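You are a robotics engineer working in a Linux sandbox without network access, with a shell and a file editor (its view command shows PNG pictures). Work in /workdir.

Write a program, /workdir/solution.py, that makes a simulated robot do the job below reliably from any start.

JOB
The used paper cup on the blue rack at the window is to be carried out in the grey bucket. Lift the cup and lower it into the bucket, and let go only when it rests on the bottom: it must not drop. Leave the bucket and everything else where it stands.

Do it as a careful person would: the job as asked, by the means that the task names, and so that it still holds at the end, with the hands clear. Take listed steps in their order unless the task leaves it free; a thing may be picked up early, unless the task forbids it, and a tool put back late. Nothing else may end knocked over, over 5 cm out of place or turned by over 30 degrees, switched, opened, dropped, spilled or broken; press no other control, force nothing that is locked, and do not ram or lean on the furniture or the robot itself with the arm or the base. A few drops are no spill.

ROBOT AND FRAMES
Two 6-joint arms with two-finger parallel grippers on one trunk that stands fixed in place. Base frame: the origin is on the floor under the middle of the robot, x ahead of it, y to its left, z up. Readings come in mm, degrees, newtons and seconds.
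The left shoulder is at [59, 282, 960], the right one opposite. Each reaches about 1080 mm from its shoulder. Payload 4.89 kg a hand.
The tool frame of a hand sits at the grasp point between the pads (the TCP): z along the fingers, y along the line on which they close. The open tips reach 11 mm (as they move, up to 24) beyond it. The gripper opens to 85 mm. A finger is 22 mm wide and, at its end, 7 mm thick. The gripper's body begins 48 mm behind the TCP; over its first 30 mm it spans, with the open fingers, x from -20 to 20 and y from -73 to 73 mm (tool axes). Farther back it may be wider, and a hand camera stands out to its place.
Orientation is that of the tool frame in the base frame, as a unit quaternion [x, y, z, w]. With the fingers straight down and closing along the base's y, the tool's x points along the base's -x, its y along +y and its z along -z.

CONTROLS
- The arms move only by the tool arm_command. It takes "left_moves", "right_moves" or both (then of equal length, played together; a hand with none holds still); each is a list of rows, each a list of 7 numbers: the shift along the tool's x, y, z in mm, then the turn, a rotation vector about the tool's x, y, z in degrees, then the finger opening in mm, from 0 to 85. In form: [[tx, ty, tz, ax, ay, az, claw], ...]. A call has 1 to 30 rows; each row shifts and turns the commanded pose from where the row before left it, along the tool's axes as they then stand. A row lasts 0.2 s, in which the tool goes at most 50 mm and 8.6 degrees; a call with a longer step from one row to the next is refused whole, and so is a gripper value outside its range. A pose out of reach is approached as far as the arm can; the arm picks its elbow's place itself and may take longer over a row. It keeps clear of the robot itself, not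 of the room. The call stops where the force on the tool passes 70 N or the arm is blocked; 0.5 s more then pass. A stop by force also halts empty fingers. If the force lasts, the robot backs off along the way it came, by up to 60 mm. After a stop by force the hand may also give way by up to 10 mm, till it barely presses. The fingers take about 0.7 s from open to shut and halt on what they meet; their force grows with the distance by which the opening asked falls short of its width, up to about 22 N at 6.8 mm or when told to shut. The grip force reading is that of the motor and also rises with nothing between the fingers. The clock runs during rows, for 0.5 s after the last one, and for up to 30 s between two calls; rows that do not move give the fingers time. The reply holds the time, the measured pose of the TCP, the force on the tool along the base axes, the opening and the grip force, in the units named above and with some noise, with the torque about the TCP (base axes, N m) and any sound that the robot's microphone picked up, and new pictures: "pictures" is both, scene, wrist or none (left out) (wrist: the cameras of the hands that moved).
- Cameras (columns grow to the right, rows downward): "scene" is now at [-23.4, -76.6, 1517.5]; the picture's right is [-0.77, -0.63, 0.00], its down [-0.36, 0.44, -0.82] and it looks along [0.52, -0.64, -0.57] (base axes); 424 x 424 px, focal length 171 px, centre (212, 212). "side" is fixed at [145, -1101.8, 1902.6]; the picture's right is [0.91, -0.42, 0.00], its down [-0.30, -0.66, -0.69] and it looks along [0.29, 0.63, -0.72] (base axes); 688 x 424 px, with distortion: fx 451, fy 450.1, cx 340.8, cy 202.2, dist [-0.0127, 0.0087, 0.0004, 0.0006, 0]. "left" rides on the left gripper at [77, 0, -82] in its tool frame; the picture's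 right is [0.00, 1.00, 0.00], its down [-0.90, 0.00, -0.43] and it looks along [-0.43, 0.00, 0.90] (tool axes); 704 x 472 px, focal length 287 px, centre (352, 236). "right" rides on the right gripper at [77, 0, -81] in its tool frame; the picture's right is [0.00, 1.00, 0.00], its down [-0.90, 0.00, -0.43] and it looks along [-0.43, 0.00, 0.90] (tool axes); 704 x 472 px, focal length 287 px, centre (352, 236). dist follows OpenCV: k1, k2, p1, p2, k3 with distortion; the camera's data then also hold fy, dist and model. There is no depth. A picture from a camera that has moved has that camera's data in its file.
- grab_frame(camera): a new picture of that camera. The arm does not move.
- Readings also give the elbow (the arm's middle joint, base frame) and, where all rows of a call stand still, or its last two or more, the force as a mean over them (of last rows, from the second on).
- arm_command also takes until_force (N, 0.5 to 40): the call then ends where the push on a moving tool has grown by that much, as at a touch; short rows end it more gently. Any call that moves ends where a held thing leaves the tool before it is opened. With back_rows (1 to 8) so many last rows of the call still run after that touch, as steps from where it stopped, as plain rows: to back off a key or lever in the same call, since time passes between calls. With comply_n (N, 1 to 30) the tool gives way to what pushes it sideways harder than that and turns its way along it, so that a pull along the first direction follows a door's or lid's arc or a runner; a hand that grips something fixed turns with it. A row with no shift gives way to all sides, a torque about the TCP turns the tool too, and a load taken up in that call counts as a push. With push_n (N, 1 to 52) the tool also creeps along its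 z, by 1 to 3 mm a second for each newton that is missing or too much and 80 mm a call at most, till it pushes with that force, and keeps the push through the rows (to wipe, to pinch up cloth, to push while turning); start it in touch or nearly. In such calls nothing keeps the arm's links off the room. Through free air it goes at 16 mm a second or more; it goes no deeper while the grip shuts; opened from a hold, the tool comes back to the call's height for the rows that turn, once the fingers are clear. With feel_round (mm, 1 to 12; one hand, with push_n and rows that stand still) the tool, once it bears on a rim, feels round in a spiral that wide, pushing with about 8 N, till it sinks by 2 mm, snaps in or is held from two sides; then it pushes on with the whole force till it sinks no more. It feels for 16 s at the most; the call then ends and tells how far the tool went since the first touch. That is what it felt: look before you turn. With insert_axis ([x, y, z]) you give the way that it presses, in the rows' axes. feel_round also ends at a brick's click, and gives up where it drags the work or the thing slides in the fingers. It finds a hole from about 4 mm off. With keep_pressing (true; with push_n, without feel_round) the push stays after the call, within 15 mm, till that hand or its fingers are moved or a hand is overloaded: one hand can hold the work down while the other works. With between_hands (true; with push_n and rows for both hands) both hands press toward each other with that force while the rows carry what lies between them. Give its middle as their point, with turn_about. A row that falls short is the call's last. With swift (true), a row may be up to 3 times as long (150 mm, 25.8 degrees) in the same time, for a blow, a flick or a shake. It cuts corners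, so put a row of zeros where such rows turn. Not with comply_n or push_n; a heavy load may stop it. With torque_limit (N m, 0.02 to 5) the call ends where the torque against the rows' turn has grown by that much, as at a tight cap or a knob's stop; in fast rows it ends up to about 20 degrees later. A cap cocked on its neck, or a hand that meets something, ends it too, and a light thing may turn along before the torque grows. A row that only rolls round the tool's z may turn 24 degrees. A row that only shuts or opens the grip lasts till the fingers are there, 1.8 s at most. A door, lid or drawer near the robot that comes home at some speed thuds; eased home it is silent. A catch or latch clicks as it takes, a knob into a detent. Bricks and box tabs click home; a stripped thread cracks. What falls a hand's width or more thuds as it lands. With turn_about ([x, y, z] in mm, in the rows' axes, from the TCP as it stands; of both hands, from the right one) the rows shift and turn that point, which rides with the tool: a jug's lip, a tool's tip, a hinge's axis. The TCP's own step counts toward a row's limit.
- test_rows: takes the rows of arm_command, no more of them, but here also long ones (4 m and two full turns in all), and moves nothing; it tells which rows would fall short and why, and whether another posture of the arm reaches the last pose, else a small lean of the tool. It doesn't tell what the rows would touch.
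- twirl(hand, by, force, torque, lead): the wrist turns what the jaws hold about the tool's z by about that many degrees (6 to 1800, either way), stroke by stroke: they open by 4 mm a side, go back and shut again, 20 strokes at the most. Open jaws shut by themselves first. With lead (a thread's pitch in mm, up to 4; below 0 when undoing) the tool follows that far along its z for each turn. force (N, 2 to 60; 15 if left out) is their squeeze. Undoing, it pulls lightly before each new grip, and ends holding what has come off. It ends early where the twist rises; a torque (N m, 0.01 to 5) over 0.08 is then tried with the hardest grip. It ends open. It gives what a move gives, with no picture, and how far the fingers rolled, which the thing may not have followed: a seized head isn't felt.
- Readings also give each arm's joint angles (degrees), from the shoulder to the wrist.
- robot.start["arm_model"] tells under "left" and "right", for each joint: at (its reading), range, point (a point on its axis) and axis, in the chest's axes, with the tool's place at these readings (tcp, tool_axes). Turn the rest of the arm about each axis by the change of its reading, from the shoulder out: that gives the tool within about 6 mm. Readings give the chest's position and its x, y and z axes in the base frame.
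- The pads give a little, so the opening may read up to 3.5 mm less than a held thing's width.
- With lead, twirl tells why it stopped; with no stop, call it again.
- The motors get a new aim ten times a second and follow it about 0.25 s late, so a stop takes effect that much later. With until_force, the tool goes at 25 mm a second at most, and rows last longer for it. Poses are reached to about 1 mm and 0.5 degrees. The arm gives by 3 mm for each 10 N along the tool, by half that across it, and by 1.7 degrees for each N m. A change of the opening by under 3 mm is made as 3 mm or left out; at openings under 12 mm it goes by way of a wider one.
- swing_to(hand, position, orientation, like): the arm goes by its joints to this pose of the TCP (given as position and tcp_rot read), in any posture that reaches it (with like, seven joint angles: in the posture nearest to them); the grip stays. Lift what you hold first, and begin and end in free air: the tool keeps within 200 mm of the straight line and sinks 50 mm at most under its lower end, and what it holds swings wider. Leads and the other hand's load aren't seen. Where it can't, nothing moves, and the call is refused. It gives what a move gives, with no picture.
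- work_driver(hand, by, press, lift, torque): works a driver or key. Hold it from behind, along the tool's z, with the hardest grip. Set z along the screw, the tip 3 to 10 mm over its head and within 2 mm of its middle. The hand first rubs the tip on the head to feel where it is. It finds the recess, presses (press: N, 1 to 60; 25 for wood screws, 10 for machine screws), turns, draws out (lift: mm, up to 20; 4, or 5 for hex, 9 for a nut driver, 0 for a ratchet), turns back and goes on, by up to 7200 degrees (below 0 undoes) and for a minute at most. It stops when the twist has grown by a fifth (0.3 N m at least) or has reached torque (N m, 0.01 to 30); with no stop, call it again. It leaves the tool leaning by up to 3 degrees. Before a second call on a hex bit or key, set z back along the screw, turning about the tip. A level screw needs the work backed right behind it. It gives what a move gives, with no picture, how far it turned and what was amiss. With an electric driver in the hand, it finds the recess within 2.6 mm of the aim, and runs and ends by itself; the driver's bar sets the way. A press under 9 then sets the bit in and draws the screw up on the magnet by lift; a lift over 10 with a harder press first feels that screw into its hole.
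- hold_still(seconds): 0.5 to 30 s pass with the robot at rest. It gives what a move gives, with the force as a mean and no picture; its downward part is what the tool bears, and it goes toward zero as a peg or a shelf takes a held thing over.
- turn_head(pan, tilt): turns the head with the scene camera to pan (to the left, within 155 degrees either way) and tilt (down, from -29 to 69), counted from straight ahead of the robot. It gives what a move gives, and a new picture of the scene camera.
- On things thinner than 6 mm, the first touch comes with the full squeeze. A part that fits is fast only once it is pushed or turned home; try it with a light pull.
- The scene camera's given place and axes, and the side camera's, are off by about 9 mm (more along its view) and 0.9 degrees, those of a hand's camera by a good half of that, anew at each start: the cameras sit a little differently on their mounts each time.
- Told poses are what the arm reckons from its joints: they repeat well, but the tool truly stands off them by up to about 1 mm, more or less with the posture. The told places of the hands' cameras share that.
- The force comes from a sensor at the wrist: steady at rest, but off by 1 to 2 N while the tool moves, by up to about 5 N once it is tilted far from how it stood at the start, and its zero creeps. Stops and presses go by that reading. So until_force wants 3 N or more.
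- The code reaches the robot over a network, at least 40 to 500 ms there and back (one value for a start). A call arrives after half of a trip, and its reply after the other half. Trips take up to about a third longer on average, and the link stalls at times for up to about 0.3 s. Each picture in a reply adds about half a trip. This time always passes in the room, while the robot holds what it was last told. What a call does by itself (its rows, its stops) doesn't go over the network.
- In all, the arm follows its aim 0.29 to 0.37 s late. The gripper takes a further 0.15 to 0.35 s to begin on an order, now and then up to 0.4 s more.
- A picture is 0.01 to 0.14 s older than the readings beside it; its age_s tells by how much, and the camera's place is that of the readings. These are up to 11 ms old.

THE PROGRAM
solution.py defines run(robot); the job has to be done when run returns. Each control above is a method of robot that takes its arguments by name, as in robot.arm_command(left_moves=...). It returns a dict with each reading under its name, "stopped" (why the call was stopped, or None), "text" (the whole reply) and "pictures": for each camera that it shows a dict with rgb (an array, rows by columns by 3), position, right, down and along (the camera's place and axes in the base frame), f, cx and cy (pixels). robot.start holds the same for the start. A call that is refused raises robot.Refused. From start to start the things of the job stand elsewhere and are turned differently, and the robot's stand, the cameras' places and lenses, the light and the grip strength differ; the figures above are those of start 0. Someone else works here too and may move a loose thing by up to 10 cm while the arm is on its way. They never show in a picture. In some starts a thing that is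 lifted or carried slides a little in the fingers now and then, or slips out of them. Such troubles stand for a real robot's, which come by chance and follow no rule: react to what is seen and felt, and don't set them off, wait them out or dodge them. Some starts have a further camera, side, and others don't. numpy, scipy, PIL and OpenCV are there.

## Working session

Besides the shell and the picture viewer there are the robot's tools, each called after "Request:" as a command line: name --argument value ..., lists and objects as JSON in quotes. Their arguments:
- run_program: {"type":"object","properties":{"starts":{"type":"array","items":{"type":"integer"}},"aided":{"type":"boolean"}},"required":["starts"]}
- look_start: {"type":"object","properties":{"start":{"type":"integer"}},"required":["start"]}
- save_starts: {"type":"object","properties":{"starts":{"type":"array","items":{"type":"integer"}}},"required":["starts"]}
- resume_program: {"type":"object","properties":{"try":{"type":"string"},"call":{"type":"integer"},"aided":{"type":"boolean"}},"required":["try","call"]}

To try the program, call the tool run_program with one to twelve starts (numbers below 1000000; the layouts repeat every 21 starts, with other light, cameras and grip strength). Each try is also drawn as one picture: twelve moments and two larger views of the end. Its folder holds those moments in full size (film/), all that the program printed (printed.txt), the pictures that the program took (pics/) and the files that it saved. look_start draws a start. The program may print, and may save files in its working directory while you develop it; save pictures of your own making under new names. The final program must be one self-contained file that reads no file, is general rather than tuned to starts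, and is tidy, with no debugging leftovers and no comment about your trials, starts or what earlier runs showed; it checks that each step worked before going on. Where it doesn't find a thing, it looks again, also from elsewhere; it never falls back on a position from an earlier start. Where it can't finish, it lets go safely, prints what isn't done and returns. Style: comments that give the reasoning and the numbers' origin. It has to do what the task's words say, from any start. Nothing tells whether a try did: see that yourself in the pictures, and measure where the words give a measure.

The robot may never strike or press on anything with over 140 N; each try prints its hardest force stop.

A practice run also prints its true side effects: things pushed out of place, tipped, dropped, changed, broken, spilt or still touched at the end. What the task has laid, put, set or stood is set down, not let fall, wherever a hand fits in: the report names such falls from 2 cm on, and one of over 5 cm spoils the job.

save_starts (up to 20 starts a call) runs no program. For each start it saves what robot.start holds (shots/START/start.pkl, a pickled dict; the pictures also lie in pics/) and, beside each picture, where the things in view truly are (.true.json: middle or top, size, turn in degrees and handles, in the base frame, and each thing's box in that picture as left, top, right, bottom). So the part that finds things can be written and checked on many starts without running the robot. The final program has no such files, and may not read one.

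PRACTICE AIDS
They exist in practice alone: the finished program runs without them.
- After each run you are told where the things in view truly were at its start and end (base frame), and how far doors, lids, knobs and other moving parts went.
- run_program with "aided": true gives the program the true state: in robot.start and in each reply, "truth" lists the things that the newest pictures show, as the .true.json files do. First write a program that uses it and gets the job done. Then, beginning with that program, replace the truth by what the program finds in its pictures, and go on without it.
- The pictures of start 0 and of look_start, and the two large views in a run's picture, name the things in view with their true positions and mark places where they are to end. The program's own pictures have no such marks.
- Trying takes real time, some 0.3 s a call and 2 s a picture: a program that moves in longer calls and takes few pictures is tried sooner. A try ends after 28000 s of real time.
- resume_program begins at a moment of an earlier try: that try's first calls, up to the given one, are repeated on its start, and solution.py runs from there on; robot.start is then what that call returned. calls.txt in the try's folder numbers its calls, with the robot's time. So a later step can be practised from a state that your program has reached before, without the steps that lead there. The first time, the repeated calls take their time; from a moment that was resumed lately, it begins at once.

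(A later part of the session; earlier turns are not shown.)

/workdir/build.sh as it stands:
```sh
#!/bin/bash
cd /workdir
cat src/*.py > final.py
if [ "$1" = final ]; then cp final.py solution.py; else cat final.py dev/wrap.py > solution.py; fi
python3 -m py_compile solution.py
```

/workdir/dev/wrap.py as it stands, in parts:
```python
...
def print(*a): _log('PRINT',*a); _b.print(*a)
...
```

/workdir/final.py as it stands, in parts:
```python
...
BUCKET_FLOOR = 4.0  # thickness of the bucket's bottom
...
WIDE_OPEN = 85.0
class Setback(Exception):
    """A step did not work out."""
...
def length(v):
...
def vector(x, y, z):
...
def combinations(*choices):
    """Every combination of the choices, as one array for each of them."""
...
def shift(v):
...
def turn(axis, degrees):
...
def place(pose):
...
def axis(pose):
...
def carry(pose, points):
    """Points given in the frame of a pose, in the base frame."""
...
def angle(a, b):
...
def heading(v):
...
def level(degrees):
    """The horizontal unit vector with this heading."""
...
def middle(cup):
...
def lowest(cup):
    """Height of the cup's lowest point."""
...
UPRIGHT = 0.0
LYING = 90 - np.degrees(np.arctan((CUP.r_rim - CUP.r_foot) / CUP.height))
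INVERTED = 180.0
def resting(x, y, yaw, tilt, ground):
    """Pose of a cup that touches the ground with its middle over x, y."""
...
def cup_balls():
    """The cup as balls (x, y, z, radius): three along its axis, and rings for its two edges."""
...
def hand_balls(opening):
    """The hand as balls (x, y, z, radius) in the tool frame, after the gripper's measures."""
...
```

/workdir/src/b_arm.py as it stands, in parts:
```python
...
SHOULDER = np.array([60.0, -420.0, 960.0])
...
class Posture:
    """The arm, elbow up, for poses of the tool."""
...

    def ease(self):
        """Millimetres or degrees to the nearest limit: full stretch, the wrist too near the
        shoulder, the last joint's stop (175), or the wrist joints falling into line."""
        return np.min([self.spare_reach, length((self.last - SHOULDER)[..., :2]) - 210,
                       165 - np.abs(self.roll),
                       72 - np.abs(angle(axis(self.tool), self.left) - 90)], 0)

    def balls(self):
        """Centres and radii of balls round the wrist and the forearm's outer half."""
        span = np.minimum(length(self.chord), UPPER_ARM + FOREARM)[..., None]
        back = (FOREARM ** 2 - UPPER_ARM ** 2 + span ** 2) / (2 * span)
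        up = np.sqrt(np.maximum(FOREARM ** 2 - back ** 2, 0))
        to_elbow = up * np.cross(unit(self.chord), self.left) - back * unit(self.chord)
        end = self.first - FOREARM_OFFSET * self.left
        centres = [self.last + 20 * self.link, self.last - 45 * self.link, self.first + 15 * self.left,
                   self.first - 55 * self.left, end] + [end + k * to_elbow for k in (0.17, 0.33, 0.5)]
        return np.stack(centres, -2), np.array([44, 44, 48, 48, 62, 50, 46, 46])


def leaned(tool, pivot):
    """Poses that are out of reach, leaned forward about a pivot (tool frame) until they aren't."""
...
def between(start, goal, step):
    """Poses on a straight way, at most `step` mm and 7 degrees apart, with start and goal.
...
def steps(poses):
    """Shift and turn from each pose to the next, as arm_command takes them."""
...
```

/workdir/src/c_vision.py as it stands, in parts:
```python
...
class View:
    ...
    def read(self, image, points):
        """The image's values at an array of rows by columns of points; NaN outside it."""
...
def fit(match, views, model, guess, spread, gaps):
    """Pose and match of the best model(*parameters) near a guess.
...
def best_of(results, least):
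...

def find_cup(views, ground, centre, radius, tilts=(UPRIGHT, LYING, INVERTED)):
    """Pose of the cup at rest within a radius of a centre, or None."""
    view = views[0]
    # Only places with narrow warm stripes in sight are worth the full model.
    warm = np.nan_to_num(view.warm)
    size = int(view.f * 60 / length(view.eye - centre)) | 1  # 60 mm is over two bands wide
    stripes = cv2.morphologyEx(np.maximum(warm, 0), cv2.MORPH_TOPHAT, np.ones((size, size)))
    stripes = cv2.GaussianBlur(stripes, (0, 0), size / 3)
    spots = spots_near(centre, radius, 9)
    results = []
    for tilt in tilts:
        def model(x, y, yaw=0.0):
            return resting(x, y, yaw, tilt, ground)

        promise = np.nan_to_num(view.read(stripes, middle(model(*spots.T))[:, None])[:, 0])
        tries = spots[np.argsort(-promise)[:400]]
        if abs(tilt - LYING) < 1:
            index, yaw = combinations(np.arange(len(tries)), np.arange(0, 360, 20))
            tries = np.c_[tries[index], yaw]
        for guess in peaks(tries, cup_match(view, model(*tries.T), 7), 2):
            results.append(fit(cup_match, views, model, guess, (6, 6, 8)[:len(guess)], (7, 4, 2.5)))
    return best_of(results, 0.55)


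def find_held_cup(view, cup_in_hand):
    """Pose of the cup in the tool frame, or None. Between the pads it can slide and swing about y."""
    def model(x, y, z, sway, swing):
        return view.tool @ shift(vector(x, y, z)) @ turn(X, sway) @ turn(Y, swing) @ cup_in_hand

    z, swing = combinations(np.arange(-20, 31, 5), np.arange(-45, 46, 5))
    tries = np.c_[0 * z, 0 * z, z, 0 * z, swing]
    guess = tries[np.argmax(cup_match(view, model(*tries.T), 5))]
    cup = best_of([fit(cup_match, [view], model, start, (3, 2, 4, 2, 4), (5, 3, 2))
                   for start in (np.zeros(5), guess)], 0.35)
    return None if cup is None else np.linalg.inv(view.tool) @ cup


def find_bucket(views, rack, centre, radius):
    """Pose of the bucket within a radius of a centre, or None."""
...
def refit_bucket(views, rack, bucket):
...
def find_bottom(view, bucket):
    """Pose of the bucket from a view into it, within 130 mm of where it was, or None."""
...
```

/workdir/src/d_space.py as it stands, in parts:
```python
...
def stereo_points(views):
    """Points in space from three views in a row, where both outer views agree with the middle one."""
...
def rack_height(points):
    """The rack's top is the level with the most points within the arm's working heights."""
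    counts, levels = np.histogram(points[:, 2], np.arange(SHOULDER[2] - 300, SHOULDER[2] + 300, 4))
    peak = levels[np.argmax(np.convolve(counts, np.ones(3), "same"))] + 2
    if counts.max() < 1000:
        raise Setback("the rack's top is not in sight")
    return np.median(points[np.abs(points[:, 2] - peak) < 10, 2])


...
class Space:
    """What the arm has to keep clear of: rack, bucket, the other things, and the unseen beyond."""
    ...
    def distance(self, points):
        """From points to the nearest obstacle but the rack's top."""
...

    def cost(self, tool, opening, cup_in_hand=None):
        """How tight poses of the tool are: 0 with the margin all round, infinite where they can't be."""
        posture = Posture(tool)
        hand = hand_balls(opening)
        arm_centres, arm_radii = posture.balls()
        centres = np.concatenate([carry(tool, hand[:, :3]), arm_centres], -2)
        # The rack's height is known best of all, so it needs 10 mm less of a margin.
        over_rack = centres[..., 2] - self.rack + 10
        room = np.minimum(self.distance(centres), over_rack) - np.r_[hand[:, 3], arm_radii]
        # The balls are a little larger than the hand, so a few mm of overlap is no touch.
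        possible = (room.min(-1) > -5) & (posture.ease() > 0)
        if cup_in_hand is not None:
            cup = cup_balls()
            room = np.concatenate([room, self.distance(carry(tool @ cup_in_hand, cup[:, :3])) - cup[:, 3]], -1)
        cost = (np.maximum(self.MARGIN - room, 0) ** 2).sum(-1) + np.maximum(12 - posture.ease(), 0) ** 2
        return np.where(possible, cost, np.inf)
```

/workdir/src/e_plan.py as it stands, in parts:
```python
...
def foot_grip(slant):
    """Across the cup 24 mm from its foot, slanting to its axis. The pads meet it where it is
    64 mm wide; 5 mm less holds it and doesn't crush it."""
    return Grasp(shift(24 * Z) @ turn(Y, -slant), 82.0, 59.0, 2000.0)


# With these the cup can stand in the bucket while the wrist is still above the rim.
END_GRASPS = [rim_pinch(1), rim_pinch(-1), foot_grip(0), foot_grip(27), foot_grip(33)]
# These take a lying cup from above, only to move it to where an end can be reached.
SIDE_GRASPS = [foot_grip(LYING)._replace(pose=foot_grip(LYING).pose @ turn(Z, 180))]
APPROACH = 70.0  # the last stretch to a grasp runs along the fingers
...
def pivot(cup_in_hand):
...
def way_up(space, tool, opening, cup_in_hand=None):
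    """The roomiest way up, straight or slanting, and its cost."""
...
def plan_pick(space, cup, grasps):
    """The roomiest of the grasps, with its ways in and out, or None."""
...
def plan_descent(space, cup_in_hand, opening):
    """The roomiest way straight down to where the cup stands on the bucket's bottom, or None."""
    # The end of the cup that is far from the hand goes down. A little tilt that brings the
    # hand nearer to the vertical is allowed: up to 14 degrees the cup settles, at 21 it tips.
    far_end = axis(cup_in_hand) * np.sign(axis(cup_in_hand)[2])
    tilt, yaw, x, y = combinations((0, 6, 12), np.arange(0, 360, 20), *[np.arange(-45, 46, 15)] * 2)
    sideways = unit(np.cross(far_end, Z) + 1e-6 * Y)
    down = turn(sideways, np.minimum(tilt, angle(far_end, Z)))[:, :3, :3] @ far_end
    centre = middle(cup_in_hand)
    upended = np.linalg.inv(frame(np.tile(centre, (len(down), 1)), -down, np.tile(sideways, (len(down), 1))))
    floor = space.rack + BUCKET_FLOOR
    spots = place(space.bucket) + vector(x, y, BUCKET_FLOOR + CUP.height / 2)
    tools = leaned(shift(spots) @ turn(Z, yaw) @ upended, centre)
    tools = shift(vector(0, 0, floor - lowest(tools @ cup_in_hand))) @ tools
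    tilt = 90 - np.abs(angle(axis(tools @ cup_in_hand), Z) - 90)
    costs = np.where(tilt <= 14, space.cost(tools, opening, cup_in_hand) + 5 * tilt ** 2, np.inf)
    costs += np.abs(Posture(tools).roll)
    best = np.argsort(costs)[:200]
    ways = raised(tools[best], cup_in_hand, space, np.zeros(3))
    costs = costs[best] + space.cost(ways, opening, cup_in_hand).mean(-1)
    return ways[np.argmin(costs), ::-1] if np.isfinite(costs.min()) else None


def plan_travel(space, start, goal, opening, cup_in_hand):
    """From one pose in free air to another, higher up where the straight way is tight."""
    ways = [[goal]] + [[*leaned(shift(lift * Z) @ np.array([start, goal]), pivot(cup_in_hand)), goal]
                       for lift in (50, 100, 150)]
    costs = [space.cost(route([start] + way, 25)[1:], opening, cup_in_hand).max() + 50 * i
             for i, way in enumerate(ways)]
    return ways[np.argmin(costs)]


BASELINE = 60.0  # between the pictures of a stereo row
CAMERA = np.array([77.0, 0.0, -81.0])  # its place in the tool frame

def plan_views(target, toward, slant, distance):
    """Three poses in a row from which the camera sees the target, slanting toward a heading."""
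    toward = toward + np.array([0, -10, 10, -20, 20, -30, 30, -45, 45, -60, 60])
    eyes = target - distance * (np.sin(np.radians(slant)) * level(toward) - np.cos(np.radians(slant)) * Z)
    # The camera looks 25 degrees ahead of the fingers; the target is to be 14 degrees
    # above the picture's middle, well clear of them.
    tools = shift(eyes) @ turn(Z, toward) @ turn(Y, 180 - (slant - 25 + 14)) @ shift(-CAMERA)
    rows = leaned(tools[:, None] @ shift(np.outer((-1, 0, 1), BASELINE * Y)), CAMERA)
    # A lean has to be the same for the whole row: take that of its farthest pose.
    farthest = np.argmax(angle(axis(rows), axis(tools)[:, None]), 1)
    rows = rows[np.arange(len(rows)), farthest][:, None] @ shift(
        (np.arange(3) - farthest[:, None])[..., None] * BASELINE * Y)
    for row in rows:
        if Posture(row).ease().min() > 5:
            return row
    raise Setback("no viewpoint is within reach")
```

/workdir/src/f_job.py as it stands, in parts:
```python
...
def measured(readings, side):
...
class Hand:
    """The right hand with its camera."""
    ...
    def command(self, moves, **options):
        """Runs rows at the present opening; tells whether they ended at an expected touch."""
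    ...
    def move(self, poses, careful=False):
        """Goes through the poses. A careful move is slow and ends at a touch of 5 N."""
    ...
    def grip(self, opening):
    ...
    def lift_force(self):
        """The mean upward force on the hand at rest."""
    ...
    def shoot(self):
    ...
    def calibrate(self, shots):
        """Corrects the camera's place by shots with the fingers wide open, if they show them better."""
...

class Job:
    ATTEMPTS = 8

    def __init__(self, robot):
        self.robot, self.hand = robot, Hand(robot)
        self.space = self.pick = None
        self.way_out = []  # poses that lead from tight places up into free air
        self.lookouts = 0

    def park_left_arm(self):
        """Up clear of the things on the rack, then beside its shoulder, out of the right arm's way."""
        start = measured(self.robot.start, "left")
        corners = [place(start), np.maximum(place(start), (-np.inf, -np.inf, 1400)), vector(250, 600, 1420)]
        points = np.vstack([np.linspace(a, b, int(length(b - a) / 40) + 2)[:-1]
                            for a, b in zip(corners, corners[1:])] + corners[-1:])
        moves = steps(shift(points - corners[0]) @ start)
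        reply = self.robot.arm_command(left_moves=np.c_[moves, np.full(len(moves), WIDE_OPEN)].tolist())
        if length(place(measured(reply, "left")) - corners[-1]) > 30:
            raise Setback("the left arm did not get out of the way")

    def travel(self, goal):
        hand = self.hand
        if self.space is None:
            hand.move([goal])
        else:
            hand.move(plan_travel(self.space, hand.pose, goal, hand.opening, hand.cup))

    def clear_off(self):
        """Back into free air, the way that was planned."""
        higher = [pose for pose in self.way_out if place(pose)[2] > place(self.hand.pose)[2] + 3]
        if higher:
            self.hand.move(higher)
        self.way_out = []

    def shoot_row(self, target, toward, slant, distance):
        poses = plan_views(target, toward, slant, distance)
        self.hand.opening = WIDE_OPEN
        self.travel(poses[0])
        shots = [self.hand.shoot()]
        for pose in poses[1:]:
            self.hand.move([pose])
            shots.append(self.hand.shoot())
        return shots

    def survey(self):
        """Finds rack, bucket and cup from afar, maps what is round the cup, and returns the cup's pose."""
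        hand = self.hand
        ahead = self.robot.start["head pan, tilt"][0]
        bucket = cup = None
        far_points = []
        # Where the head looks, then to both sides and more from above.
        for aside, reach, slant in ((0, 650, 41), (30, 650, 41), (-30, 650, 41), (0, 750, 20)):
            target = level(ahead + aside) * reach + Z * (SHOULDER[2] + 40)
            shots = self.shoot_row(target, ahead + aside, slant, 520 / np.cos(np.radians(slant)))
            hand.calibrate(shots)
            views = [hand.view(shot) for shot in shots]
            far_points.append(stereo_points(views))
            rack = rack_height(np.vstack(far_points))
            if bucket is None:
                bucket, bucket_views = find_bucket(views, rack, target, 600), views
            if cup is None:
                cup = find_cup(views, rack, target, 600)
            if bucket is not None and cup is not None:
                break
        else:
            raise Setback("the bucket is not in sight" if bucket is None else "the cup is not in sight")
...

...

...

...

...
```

View /tmp/a.jpg

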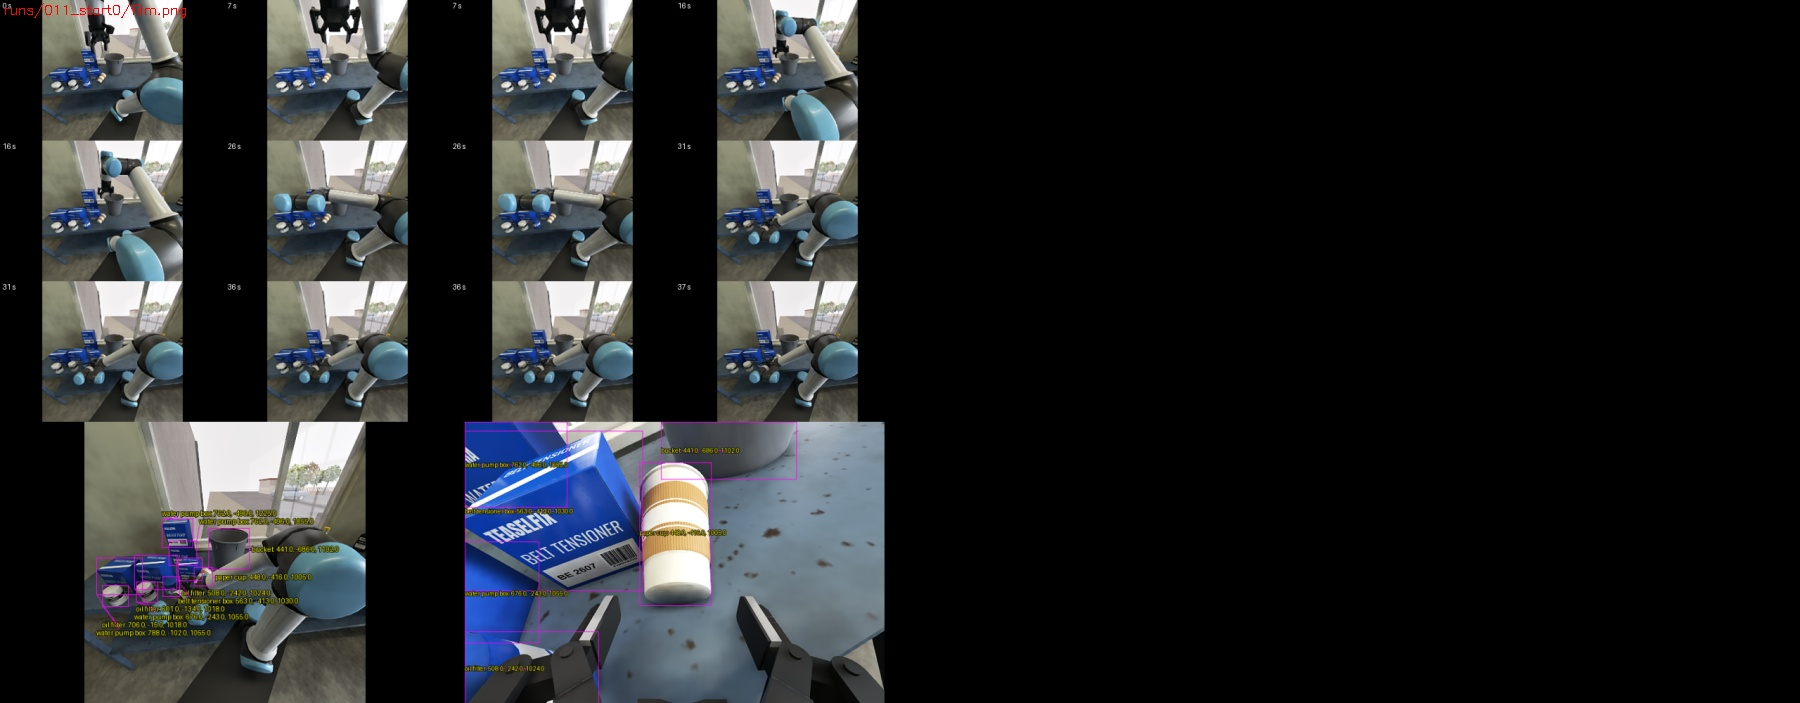

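```bash
cd /workdir && python3 - <<'E'
s=open('src/b_arm.py').read()
a=s.index('    def ease(self)');b=s.index('    def balls(self)')
s=s[:a]+'''    def ease(self):
        """Millimetres or degrees to the nearest limit: full stretch, the wrist too near the
        shoulder, the last joint's stop at 175, and the joint before it, which lines up
        with its neighbours at 0 and brings the camera to the forearm at 154."""
        bend = angle(axis(self.tool), self.left)
        return np.min([self.spare_reach, length((self.last - SHOULDER)[..., :2]) - 210,
                       165 - np.abs(self.roll), bend - 18, 151 - bend], 0)

'''+s[b:]
open('src/b_arm.py','w').write(s)

s=open('src/c_vision.py').read()
s=s.replace('''def find_held_cup(''','''def track_cup(view, cup):
    """Pose of a resting cup from close by, where its size in the picture tells its height too; or None."""
    tilt = angle(axis(cup), Z)

    def model(x, y, ground, yaw=0.0):
        return resting(x, y, yaw, tilt, ground)

    guess = [*middle(cup)[:2], lowest(cup)] + [heading(axis(cup))] * int(abs(tilt - LYING) < 1)
    return best_of([fit(cup_match, [view], model, guess, (7, 7, 4, 4)[:len(guess)], (7, 4, 2.5, 2))], 0.55)


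def find_held_cup(''')
s=s.replace('''def find_cup(views, ground, centre, radius, tilts=(UPRIGHT, LYING, INVERTED)):''','''def find_cup(views, ground, centre, radius, least=0.55):''')
s=s.replace("for tilt in tilts:","for tilt in (UPRIGHT, LYING, INVERTED):").replace("        if abs(tilt - LYING) < 1:\n            index","        if tilt == LYING:\n            index").replace("return best_of(results, 0.55)","return best_of(results, least)")
open('src/c_vision.py','w').write(s)

s=open('src/d_space.py').read()
s=s.replace('''    def cost(self''','''    def is_bare(self, points):
        """Whether the rack's top was seen under points and 60 mm round them."""
        around = points[..., None, :2] + 60 * level(np.arange(0, 360, 45))[:, :2]
        return cKDTree(self.top).query(around)[0].max(-1) < 12

    def cost(self''')
open('src/d_space.py','w').write(s)

s=open('src/e_plan.py').read()
s=s.replace("foot_grip(27), foot_grip(33)]","foot_grip(27), foot_grip(33), foot_grip(39)]")
s=s.replace("59.0, 2000.0)","59.0, 2000.0 + 20 * slant)")
s=s.replace('''    costs += np.abs(Posture(tools).roll)
''','''    # Other things being equal, the cup goes to the middle and the wrist turns little.
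    costs += 3 * np.hypot(x, y) + 0.5 * np.abs(Posture(tools).roll)
''')
a=s.index('def plan_travel')
s=s[:a]+'''def plan_shift(space, cup, pick):
    """The way down to a bare spot where a lying cup's foot can be reached, or None."""
    x, y, yaw = combinations(*[np.arange(-280, 281, 40)] * 2, np.arange(0, 360, 20))
    moves = shift(middle(cup) + vector(x, y, 0)) @ turn(Z, yaw) @ shift(-middle(cup))
    moves = moves[space.is_bare(middle(moves @ cup))]
    if len(moves) == 0:
        return None
    cup_in_hand, later = np.linalg.inv(pick.grasp.pose), foot_grip(27)
    from_above = moves @ cup @ turn(Z, 180) @ later.pose
    costs = (space.cost(moves @ pick.tool, pick.grasp.opening, cup_in_hand)
             + sum(space.cost(from_above @ shift(-back * Z), later.opening) for back in (0, APPROACH))
             + length(middle(moves @ cup) - middle(cup)))
    way, cost = way_up(space, moves[np.argmin(costs)] @ pick.tool, pick.grasp.opening, cup_in_hand)
    return way[::-1] if np.isfinite(cost + costs.min()) else None


'''+s[a:]
a=s.index('def plan_views')
s=s[:a]+'''def plan_views(space, target, toward, slant, distance):
    """Three poses in a row from which the camera sees the target, slanting about toward a heading."""
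    aside = np.arange(-90, 91, 10)
    eyes = target - distance * (np.sin(np.radians(slant)) * level(toward + aside) - np.cos(np.radians(slant)) * Z)
    # The camera looks 25 degrees ahead of the fingers. The target is to be 14 degrees
    # above the picture's middle, well clear of them.
    tools = shift(eyes) @ turn(Z, toward + aside) @ turn(Y, 180 - (slant - 25 + 14)) @ shift(-CAMERA)
    # Any lean has to be the same for the whole row: it is that of its farthest pose.
    slots = np.arange(3)
    rows = leaned(tools[:, None] @ shift(np.outer(slots - 1, BASELINE * Y)), CAMERA)
    leans = angle(axis(rows), axis(tools)[:, None])
    farthest = np.argmax(leans, 1)[:, None]
    rows = (rows[np.arange(len(rows))[:, None], farthest]
            @ shift((slots - farthest)[..., None] * BASELINE * Y))
    costs = np.where(Posture(rows).ease().min(1) > 5, np.abs(aside) + leans.max(1), np.inf)
    if space is not None:
        sight_line = target + np.linspace(0.25, 1, 12)[:, None] * (eyes - target)[:, None]
        costs += space.cost(rows, WIDE_OPEN).max(1) + 3 * np.maximum(45 - space.distance(sight_line).min(1), 0)
    if not np.isfinite(costs.min()):
        raise Setback("no viewpoint is within reach")
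    return rows[np.argmin(costs)]


'''
open('src/e_plan.py','w').write(s)

s=open('src/f_job.py').read()
a=s.index('class Job:')
s=s[:a]+'''class Job:
    ATTEMPTS = 8
    DEPTH_DOUBT = 18.0  # how far the bottom may be from where the pictures put it
    # Where to look from: the target's and the camera's heading, from that of the head, and the slant.
    LOOKOUTS = ((0, 0, 41), (0, 40, 33), (0, -40, 33), (35, 35, 41), (-35, -35, 41))

    def __init__(self, robot):
        self.robot, self.hand = robot, Hand(robot)
        self.space = self.pick = None
        self.way_out = []  # poses that lead from a tight place up into free air

    def park_left_arm(self):
        """Up clear of the things on the rack, then beside its shoulder, out of the right arm's way."""
        start = measured(self.robot.start, "left")
        corners = [place(start), np.maximum(place(start), (-np.inf, -np.inf, 1400)), vector(250, 600, 1420)]
        points = np.vstack([np.linspace(a, b, int(length(b - a) / 40) + 2)[:-1]
                            for a, b in zip(corners, corners[1:])] + corners[-1:])
        moves = steps(shift(points - corners[0]) @ start)
        reply = self.robot.arm_command(left_moves=np.c_[moves, np.full(len(moves), WIDE_OPEN)].tolist())
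        if length(place(measured(reply, "left")) - corners[-1]) > 30:
            raise Setback("the left arm did not get out of the way")

    def travel(self, goal):
        hand = self.hand
        if self.space is None:
            hand.move([goal])
        else:
            hand.move(plan_travel(self.space, hand.pose, goal, hand.opening, hand.cup))

    def go_down(self, way):
        """From the top of a way, carefully down to its last pose but one."""
        self.way_out = list(way[::-1])
        self.hand.move(way[:-1], careful=True)

    def clear_off(self):
        """Back into free air, the way that was planned."""
        higher = [pose for pose in self.way_out if place(pose)[2] > place(self.hand.pose)[2] + 3]
        if higher:
            self.hand.move(higher)
        self.way_out = []

    def shoot_row(self, target, toward, slant, distance):
        poses = plan_views(self.space, target, toward, slant, distance)
        self.travel(poses[0])
        shots = [self.hand.shoot()]
        for pose in poses[1:]:
            self.hand.move([pose])
            shots.append(self.hand.shoot())
        return shots

    def overviews(self):
        """Targets and rows of shots from one lookout after another, 520 mm above a working height."""
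        ahead = self.robot.start["head pan, tilt"][0]
        for aside, toward, slant in self.LOOKOUTS:
            target = 650 * level(ahead + aside) + (SHOULDER[2] + 40) * Z
            yield target, self.shoot_row(target, ahead + toward, slant, 520 / np.cos(np.radians(slant)))

    def survey(self):
        """Finds rack, bucket and cup from afar, maps what is round the cup, and returns the cup's pose."""
        hand = self.hand
        hand.opening = WIDE_OPEN
        bucket, cup, far_points = None, None, np.zeros((0, 3))
        for target, shots in self.overviews():
            hand.calibrate(shots)
            views = [hand.view(shot) for shot in shots]
            far_points = np.vstack([far_points, stereo_points(views)])
            rack = rack_height(far_points)
            if rack is not None and bucket is None:
                bucket, bucket_view = find_bucket(views, rack, target, 600), views[1]
            if rack is not None and cup is None:
                cup = find_cup(views, rack, target, 600)
            if bucket is not None and cup is not None:
                break
        else:
            raise Setback("the bucket is not in sight" if bucket is None else "the cup is not in sight")
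        self.space = Space(far_points, rack, bucket, cup)

        toward = heading(middle(cup) - SHOULDER) - 25
        views = [hand.view(shot) for shot in self.shoot_row(middle(cup), toward, 24, 430)]
        points = stereo_points(views)
        rack = rack_height(points[length(points - middle(cup)) < 300]) or rack
        cup = find_cup(views, rack, middle(cup), 150)
        if cup is None:
            raise Setback("the cup is not where it seemed to be")
        bucket = refit_bucket([bucket_view, *views], rack, bucket)
        # Near the cup only the closer, finer points count.
        points = np.vstack([points, far_points[length((far_points - middle(cup))[:, :2]) > 220]])
        self.space = Space(points, rack, bucket, cup)
        return cup

    def take(self, planned, pick):
        """Closes in on the cup in three stages, with a look at each, grips it and lifts it."""
        hand, cup = self.hand, planned
        hand.opening = pick.grasp.opening
        self.travel(pick.way_in[0])
        self.go_down(pick.way_in)
        for back in (APPROACH, APPROACH / 2, 0):
            for _ in range(4):
                correction = cup @ np.linalg.inv(planned)
                self.way_out = list(correction @ pick.way_in[::-1])
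                hand.move([correction @ pick.tool @ shift(-back * Z)], careful=True)
                before, cup = cup, track_cup(hand.view(hand.shoot()), cup)
                if cup is None or length(middle(cup) - middle(planned)) > 20:
                    raise Setback("the cup has been moved")
                if length(middle(cup) - middle(before)) < 3:
                    break
            else:
                raise Setback("the cup does not keep still")
        # The close look gives the rack's height better than the stereo did.
        self.space.rack = self.space.bucket[2, 3] = lowest(cup)
        self.pick = pick._replace(way_out=correction @ pick.way_out)
        hand.grip(pick.grasp.hold)
        hand.cup = np.linalg.inv(pick.grasp.pose)
        self.way_out = list(self.pick.way_out)
        hand.move(self.way_out[1:3], careful=True)
        self.check_hold(hand.shoot())
        self.clear_off()

    def check_hold(self, shot):
        """Makes sure that the cup is in the hand; notes and tells if it has slid."""
        hand = self.hand
        # Empty jaws shut to 0; on the cup's curved wall they stay 5 to 7 mm apart.
        empty = hand.readings["right_gripper_width"] < 2
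        seen = None if empty else find_held_cup(hand.view(shot), hand.cup)
        if seen is None:
            hand.cup = None
            raise Setback("the cup is not in the hand")
        slid = length(middle(seen) - middle(hand.cup)) > 8 or angle(axis(seen), axis(hand.cup)) > 6
        if slid:
            hand.cup = seen
        return slid

    def set_down(self, way):
        """Takes the held cup down a way until it bears on what is under it, lets go and clears off."""
        hand, rest = self.hand, way[-1]
        self.go_down(way)
        if self.check_hold(hand.shoot()):
            raise Setback("the cup has slid in the fingers")
        free = hand.lift_force()
        for _ in range(3):
            # At 10 mm a second the arm's lag presses only a few newtons past the touch.
            path = between(hand.pose, shift(-self.DEPTH_DOUBT * Z) @ rest, 2)
            if not hand.command(steps(path), until_force=3):
                raise Setback("the cup met no bottom")
            # The hand eases off after a touch. Going 1.5 mm on has to bring the force back.
            hand.command(steps(np.array([hand.pose, shift(-1.5 * Z) @ hand.pose])))
            if hand.lift_force() - free > 1.5:
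                break
        else:
            raise Setback("the cup does not come to rest")
        if place(hand.pose)[2] > place(rest)[2] + self.DEPTH_DOUBT:
            raise Setback("the hand was stopped above the bottom")
        hand.cup = None
        hand.grip(self.pick.grasp.opening)
        self.clear_off()

    def shift_cup(self, cup):
        """Lays a cup whose ends can't be reached down again where its foot is free."""
        pick = plan_pick(self.space, cup, SIDE_GRASPS)
        way = None if pick is None else plan_shift(self.space, cup, pick)
        if way is None:
            raise Setback("there is no room for the hand at the cup")
        self.take(cup, pick)
        self.travel(way[0])
        self.set_down(way)

    def refind_bucket(self):
        for target, shots in self.overviews():
            bucket = find_bucket([self.hand.view(shot, hide_cup=True) for shot in shots],
                                 self.space.rack, target, 600)
            if bucket is not None:
                return bucket
        raise Setback("the bucket is not in sight")

    def lower_into_bucket(self):
        """Carries the cup over the bucket, looks into it, and sets the cup down in it."""
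        hand, space = self.hand, self.space
        for _ in range(4):
            way = plan_descent(space, hand.cup, self.pick.grasp.opening)
            if way is None:
                raise Setback("the hand does not fit into the bucket")
            self.travel(way[0])
            shot = hand.shoot()
            slid = self.check_hold(shot)
            before, seen = space.bucket, find_bottom(hand.view(shot, hide_cup=True), space.bucket)
            space.bucket = self.refind_bucket() if seen is None else seen
            moved = place(space.bucket) - place(before)
            if seen is not None and not slid and length(moved) < 20:
                return self.set_down(leaned(shift(moved) @ way, pivot(hand.cup)))
        raise Setback("cup or bucket do not keep their places")

    def cup_is_in_bucket(self):
        """Looks from where the hand is. From above the bands are hidden, so a lower match will do."""
        view = self.hand.view(self.hand.shoot())
        floor = self.space.rack + BUCKET_FLOOR
        return find_cup([view], floor, place(self.space.bucket), 75, least=0.35) is not None

    def attempt(self):
        """Goes on from wherever things stand; tells whether the job is done."""
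        self.clear_off()
        if self.hand.cup is None:
            cup = self.survey()
            pick = plan_pick(self.space, cup, END_GRASPS)
            if pick is None:
                self.shift_cup(cup)
                return False
            self.take(cup, pick)
        self.lower_into_bucket()
        if not self.cup_is_in_bucket():
            raise Setback("the cup does not show in the bucket")
        return True

    def do(self):
        self.park_left_arm()
        for _ in range(self.ATTEMPTS):
            try:
                if self.attempt():
                    return
            except Setback as setback:
                print(f"Setback: {setback}.")
        self.clear_off()
        if self.hand.cup is not None:
            self.travel(self.pick.way_out[-1])
            self.set_down(self.pick.way_out[::-1])
        raise Setback("too many setbacks")


def run(robot):
    try:
        Job(robot).do()
        print("The cup rests on the bottom of the bucket.")
    except Setback as setback:
        print(f"Not done: the cup is not in the bucket ({setback}).")
'''
open('src/f_job.py','w').write(s)
s=open('src/d_space.py').read()
s=s.replace('''    if counts.max() < 1000:
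        raise Setback("the rack's top is not in sight")
    return np.median(points[np.abs(points[:, 2] - peak) < 10, 2])''','''    return np.median(points[np.abs(points[:, 2] - peak) < 10, 2]) if counts.max() > 1000 else None''').replace("working heights.","working heights; or None.")
open('src/d_space.py','w').write(s)
E
./build.sh
cat >> dev/ld.py <<'E'
class Stop(Exception): pass
class Replay:
    class Refused(Exception): pass
    def __init__(s,folder): s.start,s.calls=pickle.load(open(folder+'/rec.pkl','rb'));s.i=0
    def __getattr__(s,n):
        def f(**k):
            if s.i>=len(s.calls): raise Stop
            s.i+=1;assert s.calls[s.i-1][0]==n,(s.i,n);return s.calls[s.i-1][2]
        return f
def surveyed(folder):
    r=Replay(folder);j=Job(r);r.i=1
    def shoot_row(*a):
        out=[]
        while len(out)<3:
            n,k,rep=r.calls[r.i];r.i+=1
            if n=='grab_frame': out.append((rep['pictures']['right'],j.hand.pose))
            else: j.hand.readings=rep
        return out
    j.shoot_row=shoot_row
    cup=j.survey();return j,cup
def mapimg(space,cup,tools=(),op=82):
    S=1.;o=np.array([1100,500]);im=np.zeros((1000,1500,3),'u1')
    def px(p): return ((o-p[...,:2])[...,::-1]/S).astype(int)
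    def dots(p,col):
        u=px(p);g=(u[:,0]>=0)&(u[:,0]<1500)&(u[:,1]>=0)&(u[:,1]<1000)
        for q,c in zip(u[g],np.broadcast_to(col,(len(u),3))[g]): cv2.circle(im,tuple(map(int,q)),2,tuple(map(int,c)),-1)
    dots(space.top[::3],(70,70,70))
    p=space.things.data;p=p[np.argsort(p[:,2])]
    dots(p,cv2.applyColorMap(np.clip((p[:,2]-950)/400*255,0,255).astype('u1'),cv2.COLORMAP_TURBO)[:,0])
    cv2.circle(im,tuple(map(int,px(place(space.bucket)))),137,(255,255,255),1)
    b=cup_balls()
    for c,r in zip(px(carry(cup,b[:,:3])),b[:,3]): cv2.circle(im,tuple(map(int,c)),int(r),(0,200,255),1)
    for T in tools:
        b=hand_balls(op);ac,ar=Posture(T).balls()
        for c,r in zip(px(np.vstack([carry(T,b[:,:3]),ac])),np.r_[b[:,3],ar]): cv2.circle(im,tuple(map(int,c)),int(r),(255,0,255),1)
    g=np.stack(combinations(np.arange(100,1100,4.),np.arange(-1000,500,4.)),1);d=(g@space.walls[:,:2].T+space.walls[:,2]).max(-1);dots(g[abs(d)<2],(0,255,0))
    return im
E
cat > /tmp/t6.py <<'E'
exec(open('/workdir/dev/ld.py').read())
ims=[]
for f in('runs/010_start0','runs/010_start1'):
    j,cup=surveyed(f);sp=j.space
    for g in END_GRASPS+SIDE_GRASPS:
        p=plan_pick(sp,cup,[g]);w=plan_descent(sp,np.linalg.inv(g.pose),g.opening)
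        print(g.cost,None if p is None else (axis(p.tool)*100,round(p.cost-g.cost),Posture(p.tool).ease().round()),'|',None if w is None else (axis(w[-1])*100,Posture(w[-1]).roll.round(),angle(axis(w[-1]@np.linalg.inv(g.pose)),Z).round(),middle(w[-1]@np.linalg.inv(g.pose))-place(sp.bucket),sp.cost(w,g.opening,np.linalg.inv(g.pose)).round()))
    p=plan_pick(sp,cup,END_GRASPS);w=plan_descent(sp,np.linalg.inv(p.grasp.pose),p.grasp.opening)
    ims.append(mapimg(sp,cup,[p.tool,w[-1]],p.grasp.opening))
cv2.imwrite('/tmp/a.png',np.vstack(ims))
E
python3 /tmp/t6.py
```

```text
0.0 None | (array([-12. ,  -2.1, -99.3]), np.float64(33.0), np.float64(0.0), array([-15., -15.,  70.]), array([0., 0., 0., 0., 0., 0., 0., 0., 1.]))
0.0 None | (array([ 12. ,  -2.1, -99.3]), np.float64(42.0), np.float64(0.0), array([ 15., -15.,  70.]), array([0., 0., 0., 0., 0., 0., 0., 0., 1.]))
2000.0 None | (array([   0.,    0., -100.]), np.float64(-1.0), np.float64(180.0), array([15.,  0., 70.]), array([0., 0., 0., 0., 0., 0., 0., 0., 0.]))
2540.0 None | (array([ 31. ,  17.9, -93.4]), np.float64(-89.0), np.float64(174.0), array([30., 15., 74.]), array([0., 0., 0., 0., 0., 0., 0., 0., 8.]))
2660.0 None | (array([ 29.2,  34.8, -89.1]), np.float64(-112.0), np.float64(174.0), array([30., 30., 74.]), array([ 0.,  0.,  0.,  0.,  0.,  0.,  0.,  0., 13.]))
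2780.0 (array([ 42.8, -73.5, -52.6]), 544, np.float64(5.0)) | (array([ 35. ,  41.7, -83.9]), np.float64(-116.0), np.float64(174.0), array([30., 30., 74.]), array([  0.,   0.,   0.,   0.,   0.,   0.,   0.,  12., 196.]))
3683.210153769651 (array([  6.6, -19.1, -97.9]), 259, np.float64(51.0)) | None
0.0 (array([ 11.8,  -3.2, -99.3]), 133, np.float64(56.0)) | (array([  0. , -12.2, -99.3]), np.float64(9.0), np.float64(0.0), array([ 15., -15.,  70.]), array([ 0.,  0.,  0.,  0.,  0.,  0.,  0.,  0., 10.]))
0.0 (array([ 10.6,   6.1, -99.3]), 174, np.float64(62.0)) | (array([  0. ,  12.2, -99.3]), np.float64(0.0), np.float64(0.0), array([15., 15., 70.]), array([ 0.,  0.,  0.,  0.,  0.,  0.,  0.,  0., 10.]))
2000.0 None | (array([   0.,    0., -100.]), np.float64(-5.0), np.float64(180.0), array([15.,  0., 70.]), array([0., 0., 0., 0., 0., 0., 0., 0., 0.]))
2540.0 None | (array([-12.3,  33.7, -93.4]), np.float64(-111.0), np.float64(174.0), array([-15.,  30.,  74.]), array([ 0.,  0.,  0.,  0.,  0.,  0.,  0.,  0., 10.]))
2660.0 None | (array([-29.2,  34.8, -89.1]), np.float64(-133.0), np.float64(174.0), array([-30.,  30.,  74.]), array([ 0.,  0.,  0.,  0.,  0.,  0.,  0.,  0., 13.]))
2780.0 None | (array([-18.6,  51.2, -83.9]), np.float64(-116.0), np.float64(174.0), array([-15.,  45.,  74.]), array([  0.,   0.,   0.,   0.,   0.,   0.,   0.,  20., 155.]))
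3683.210153769651 None | None
```

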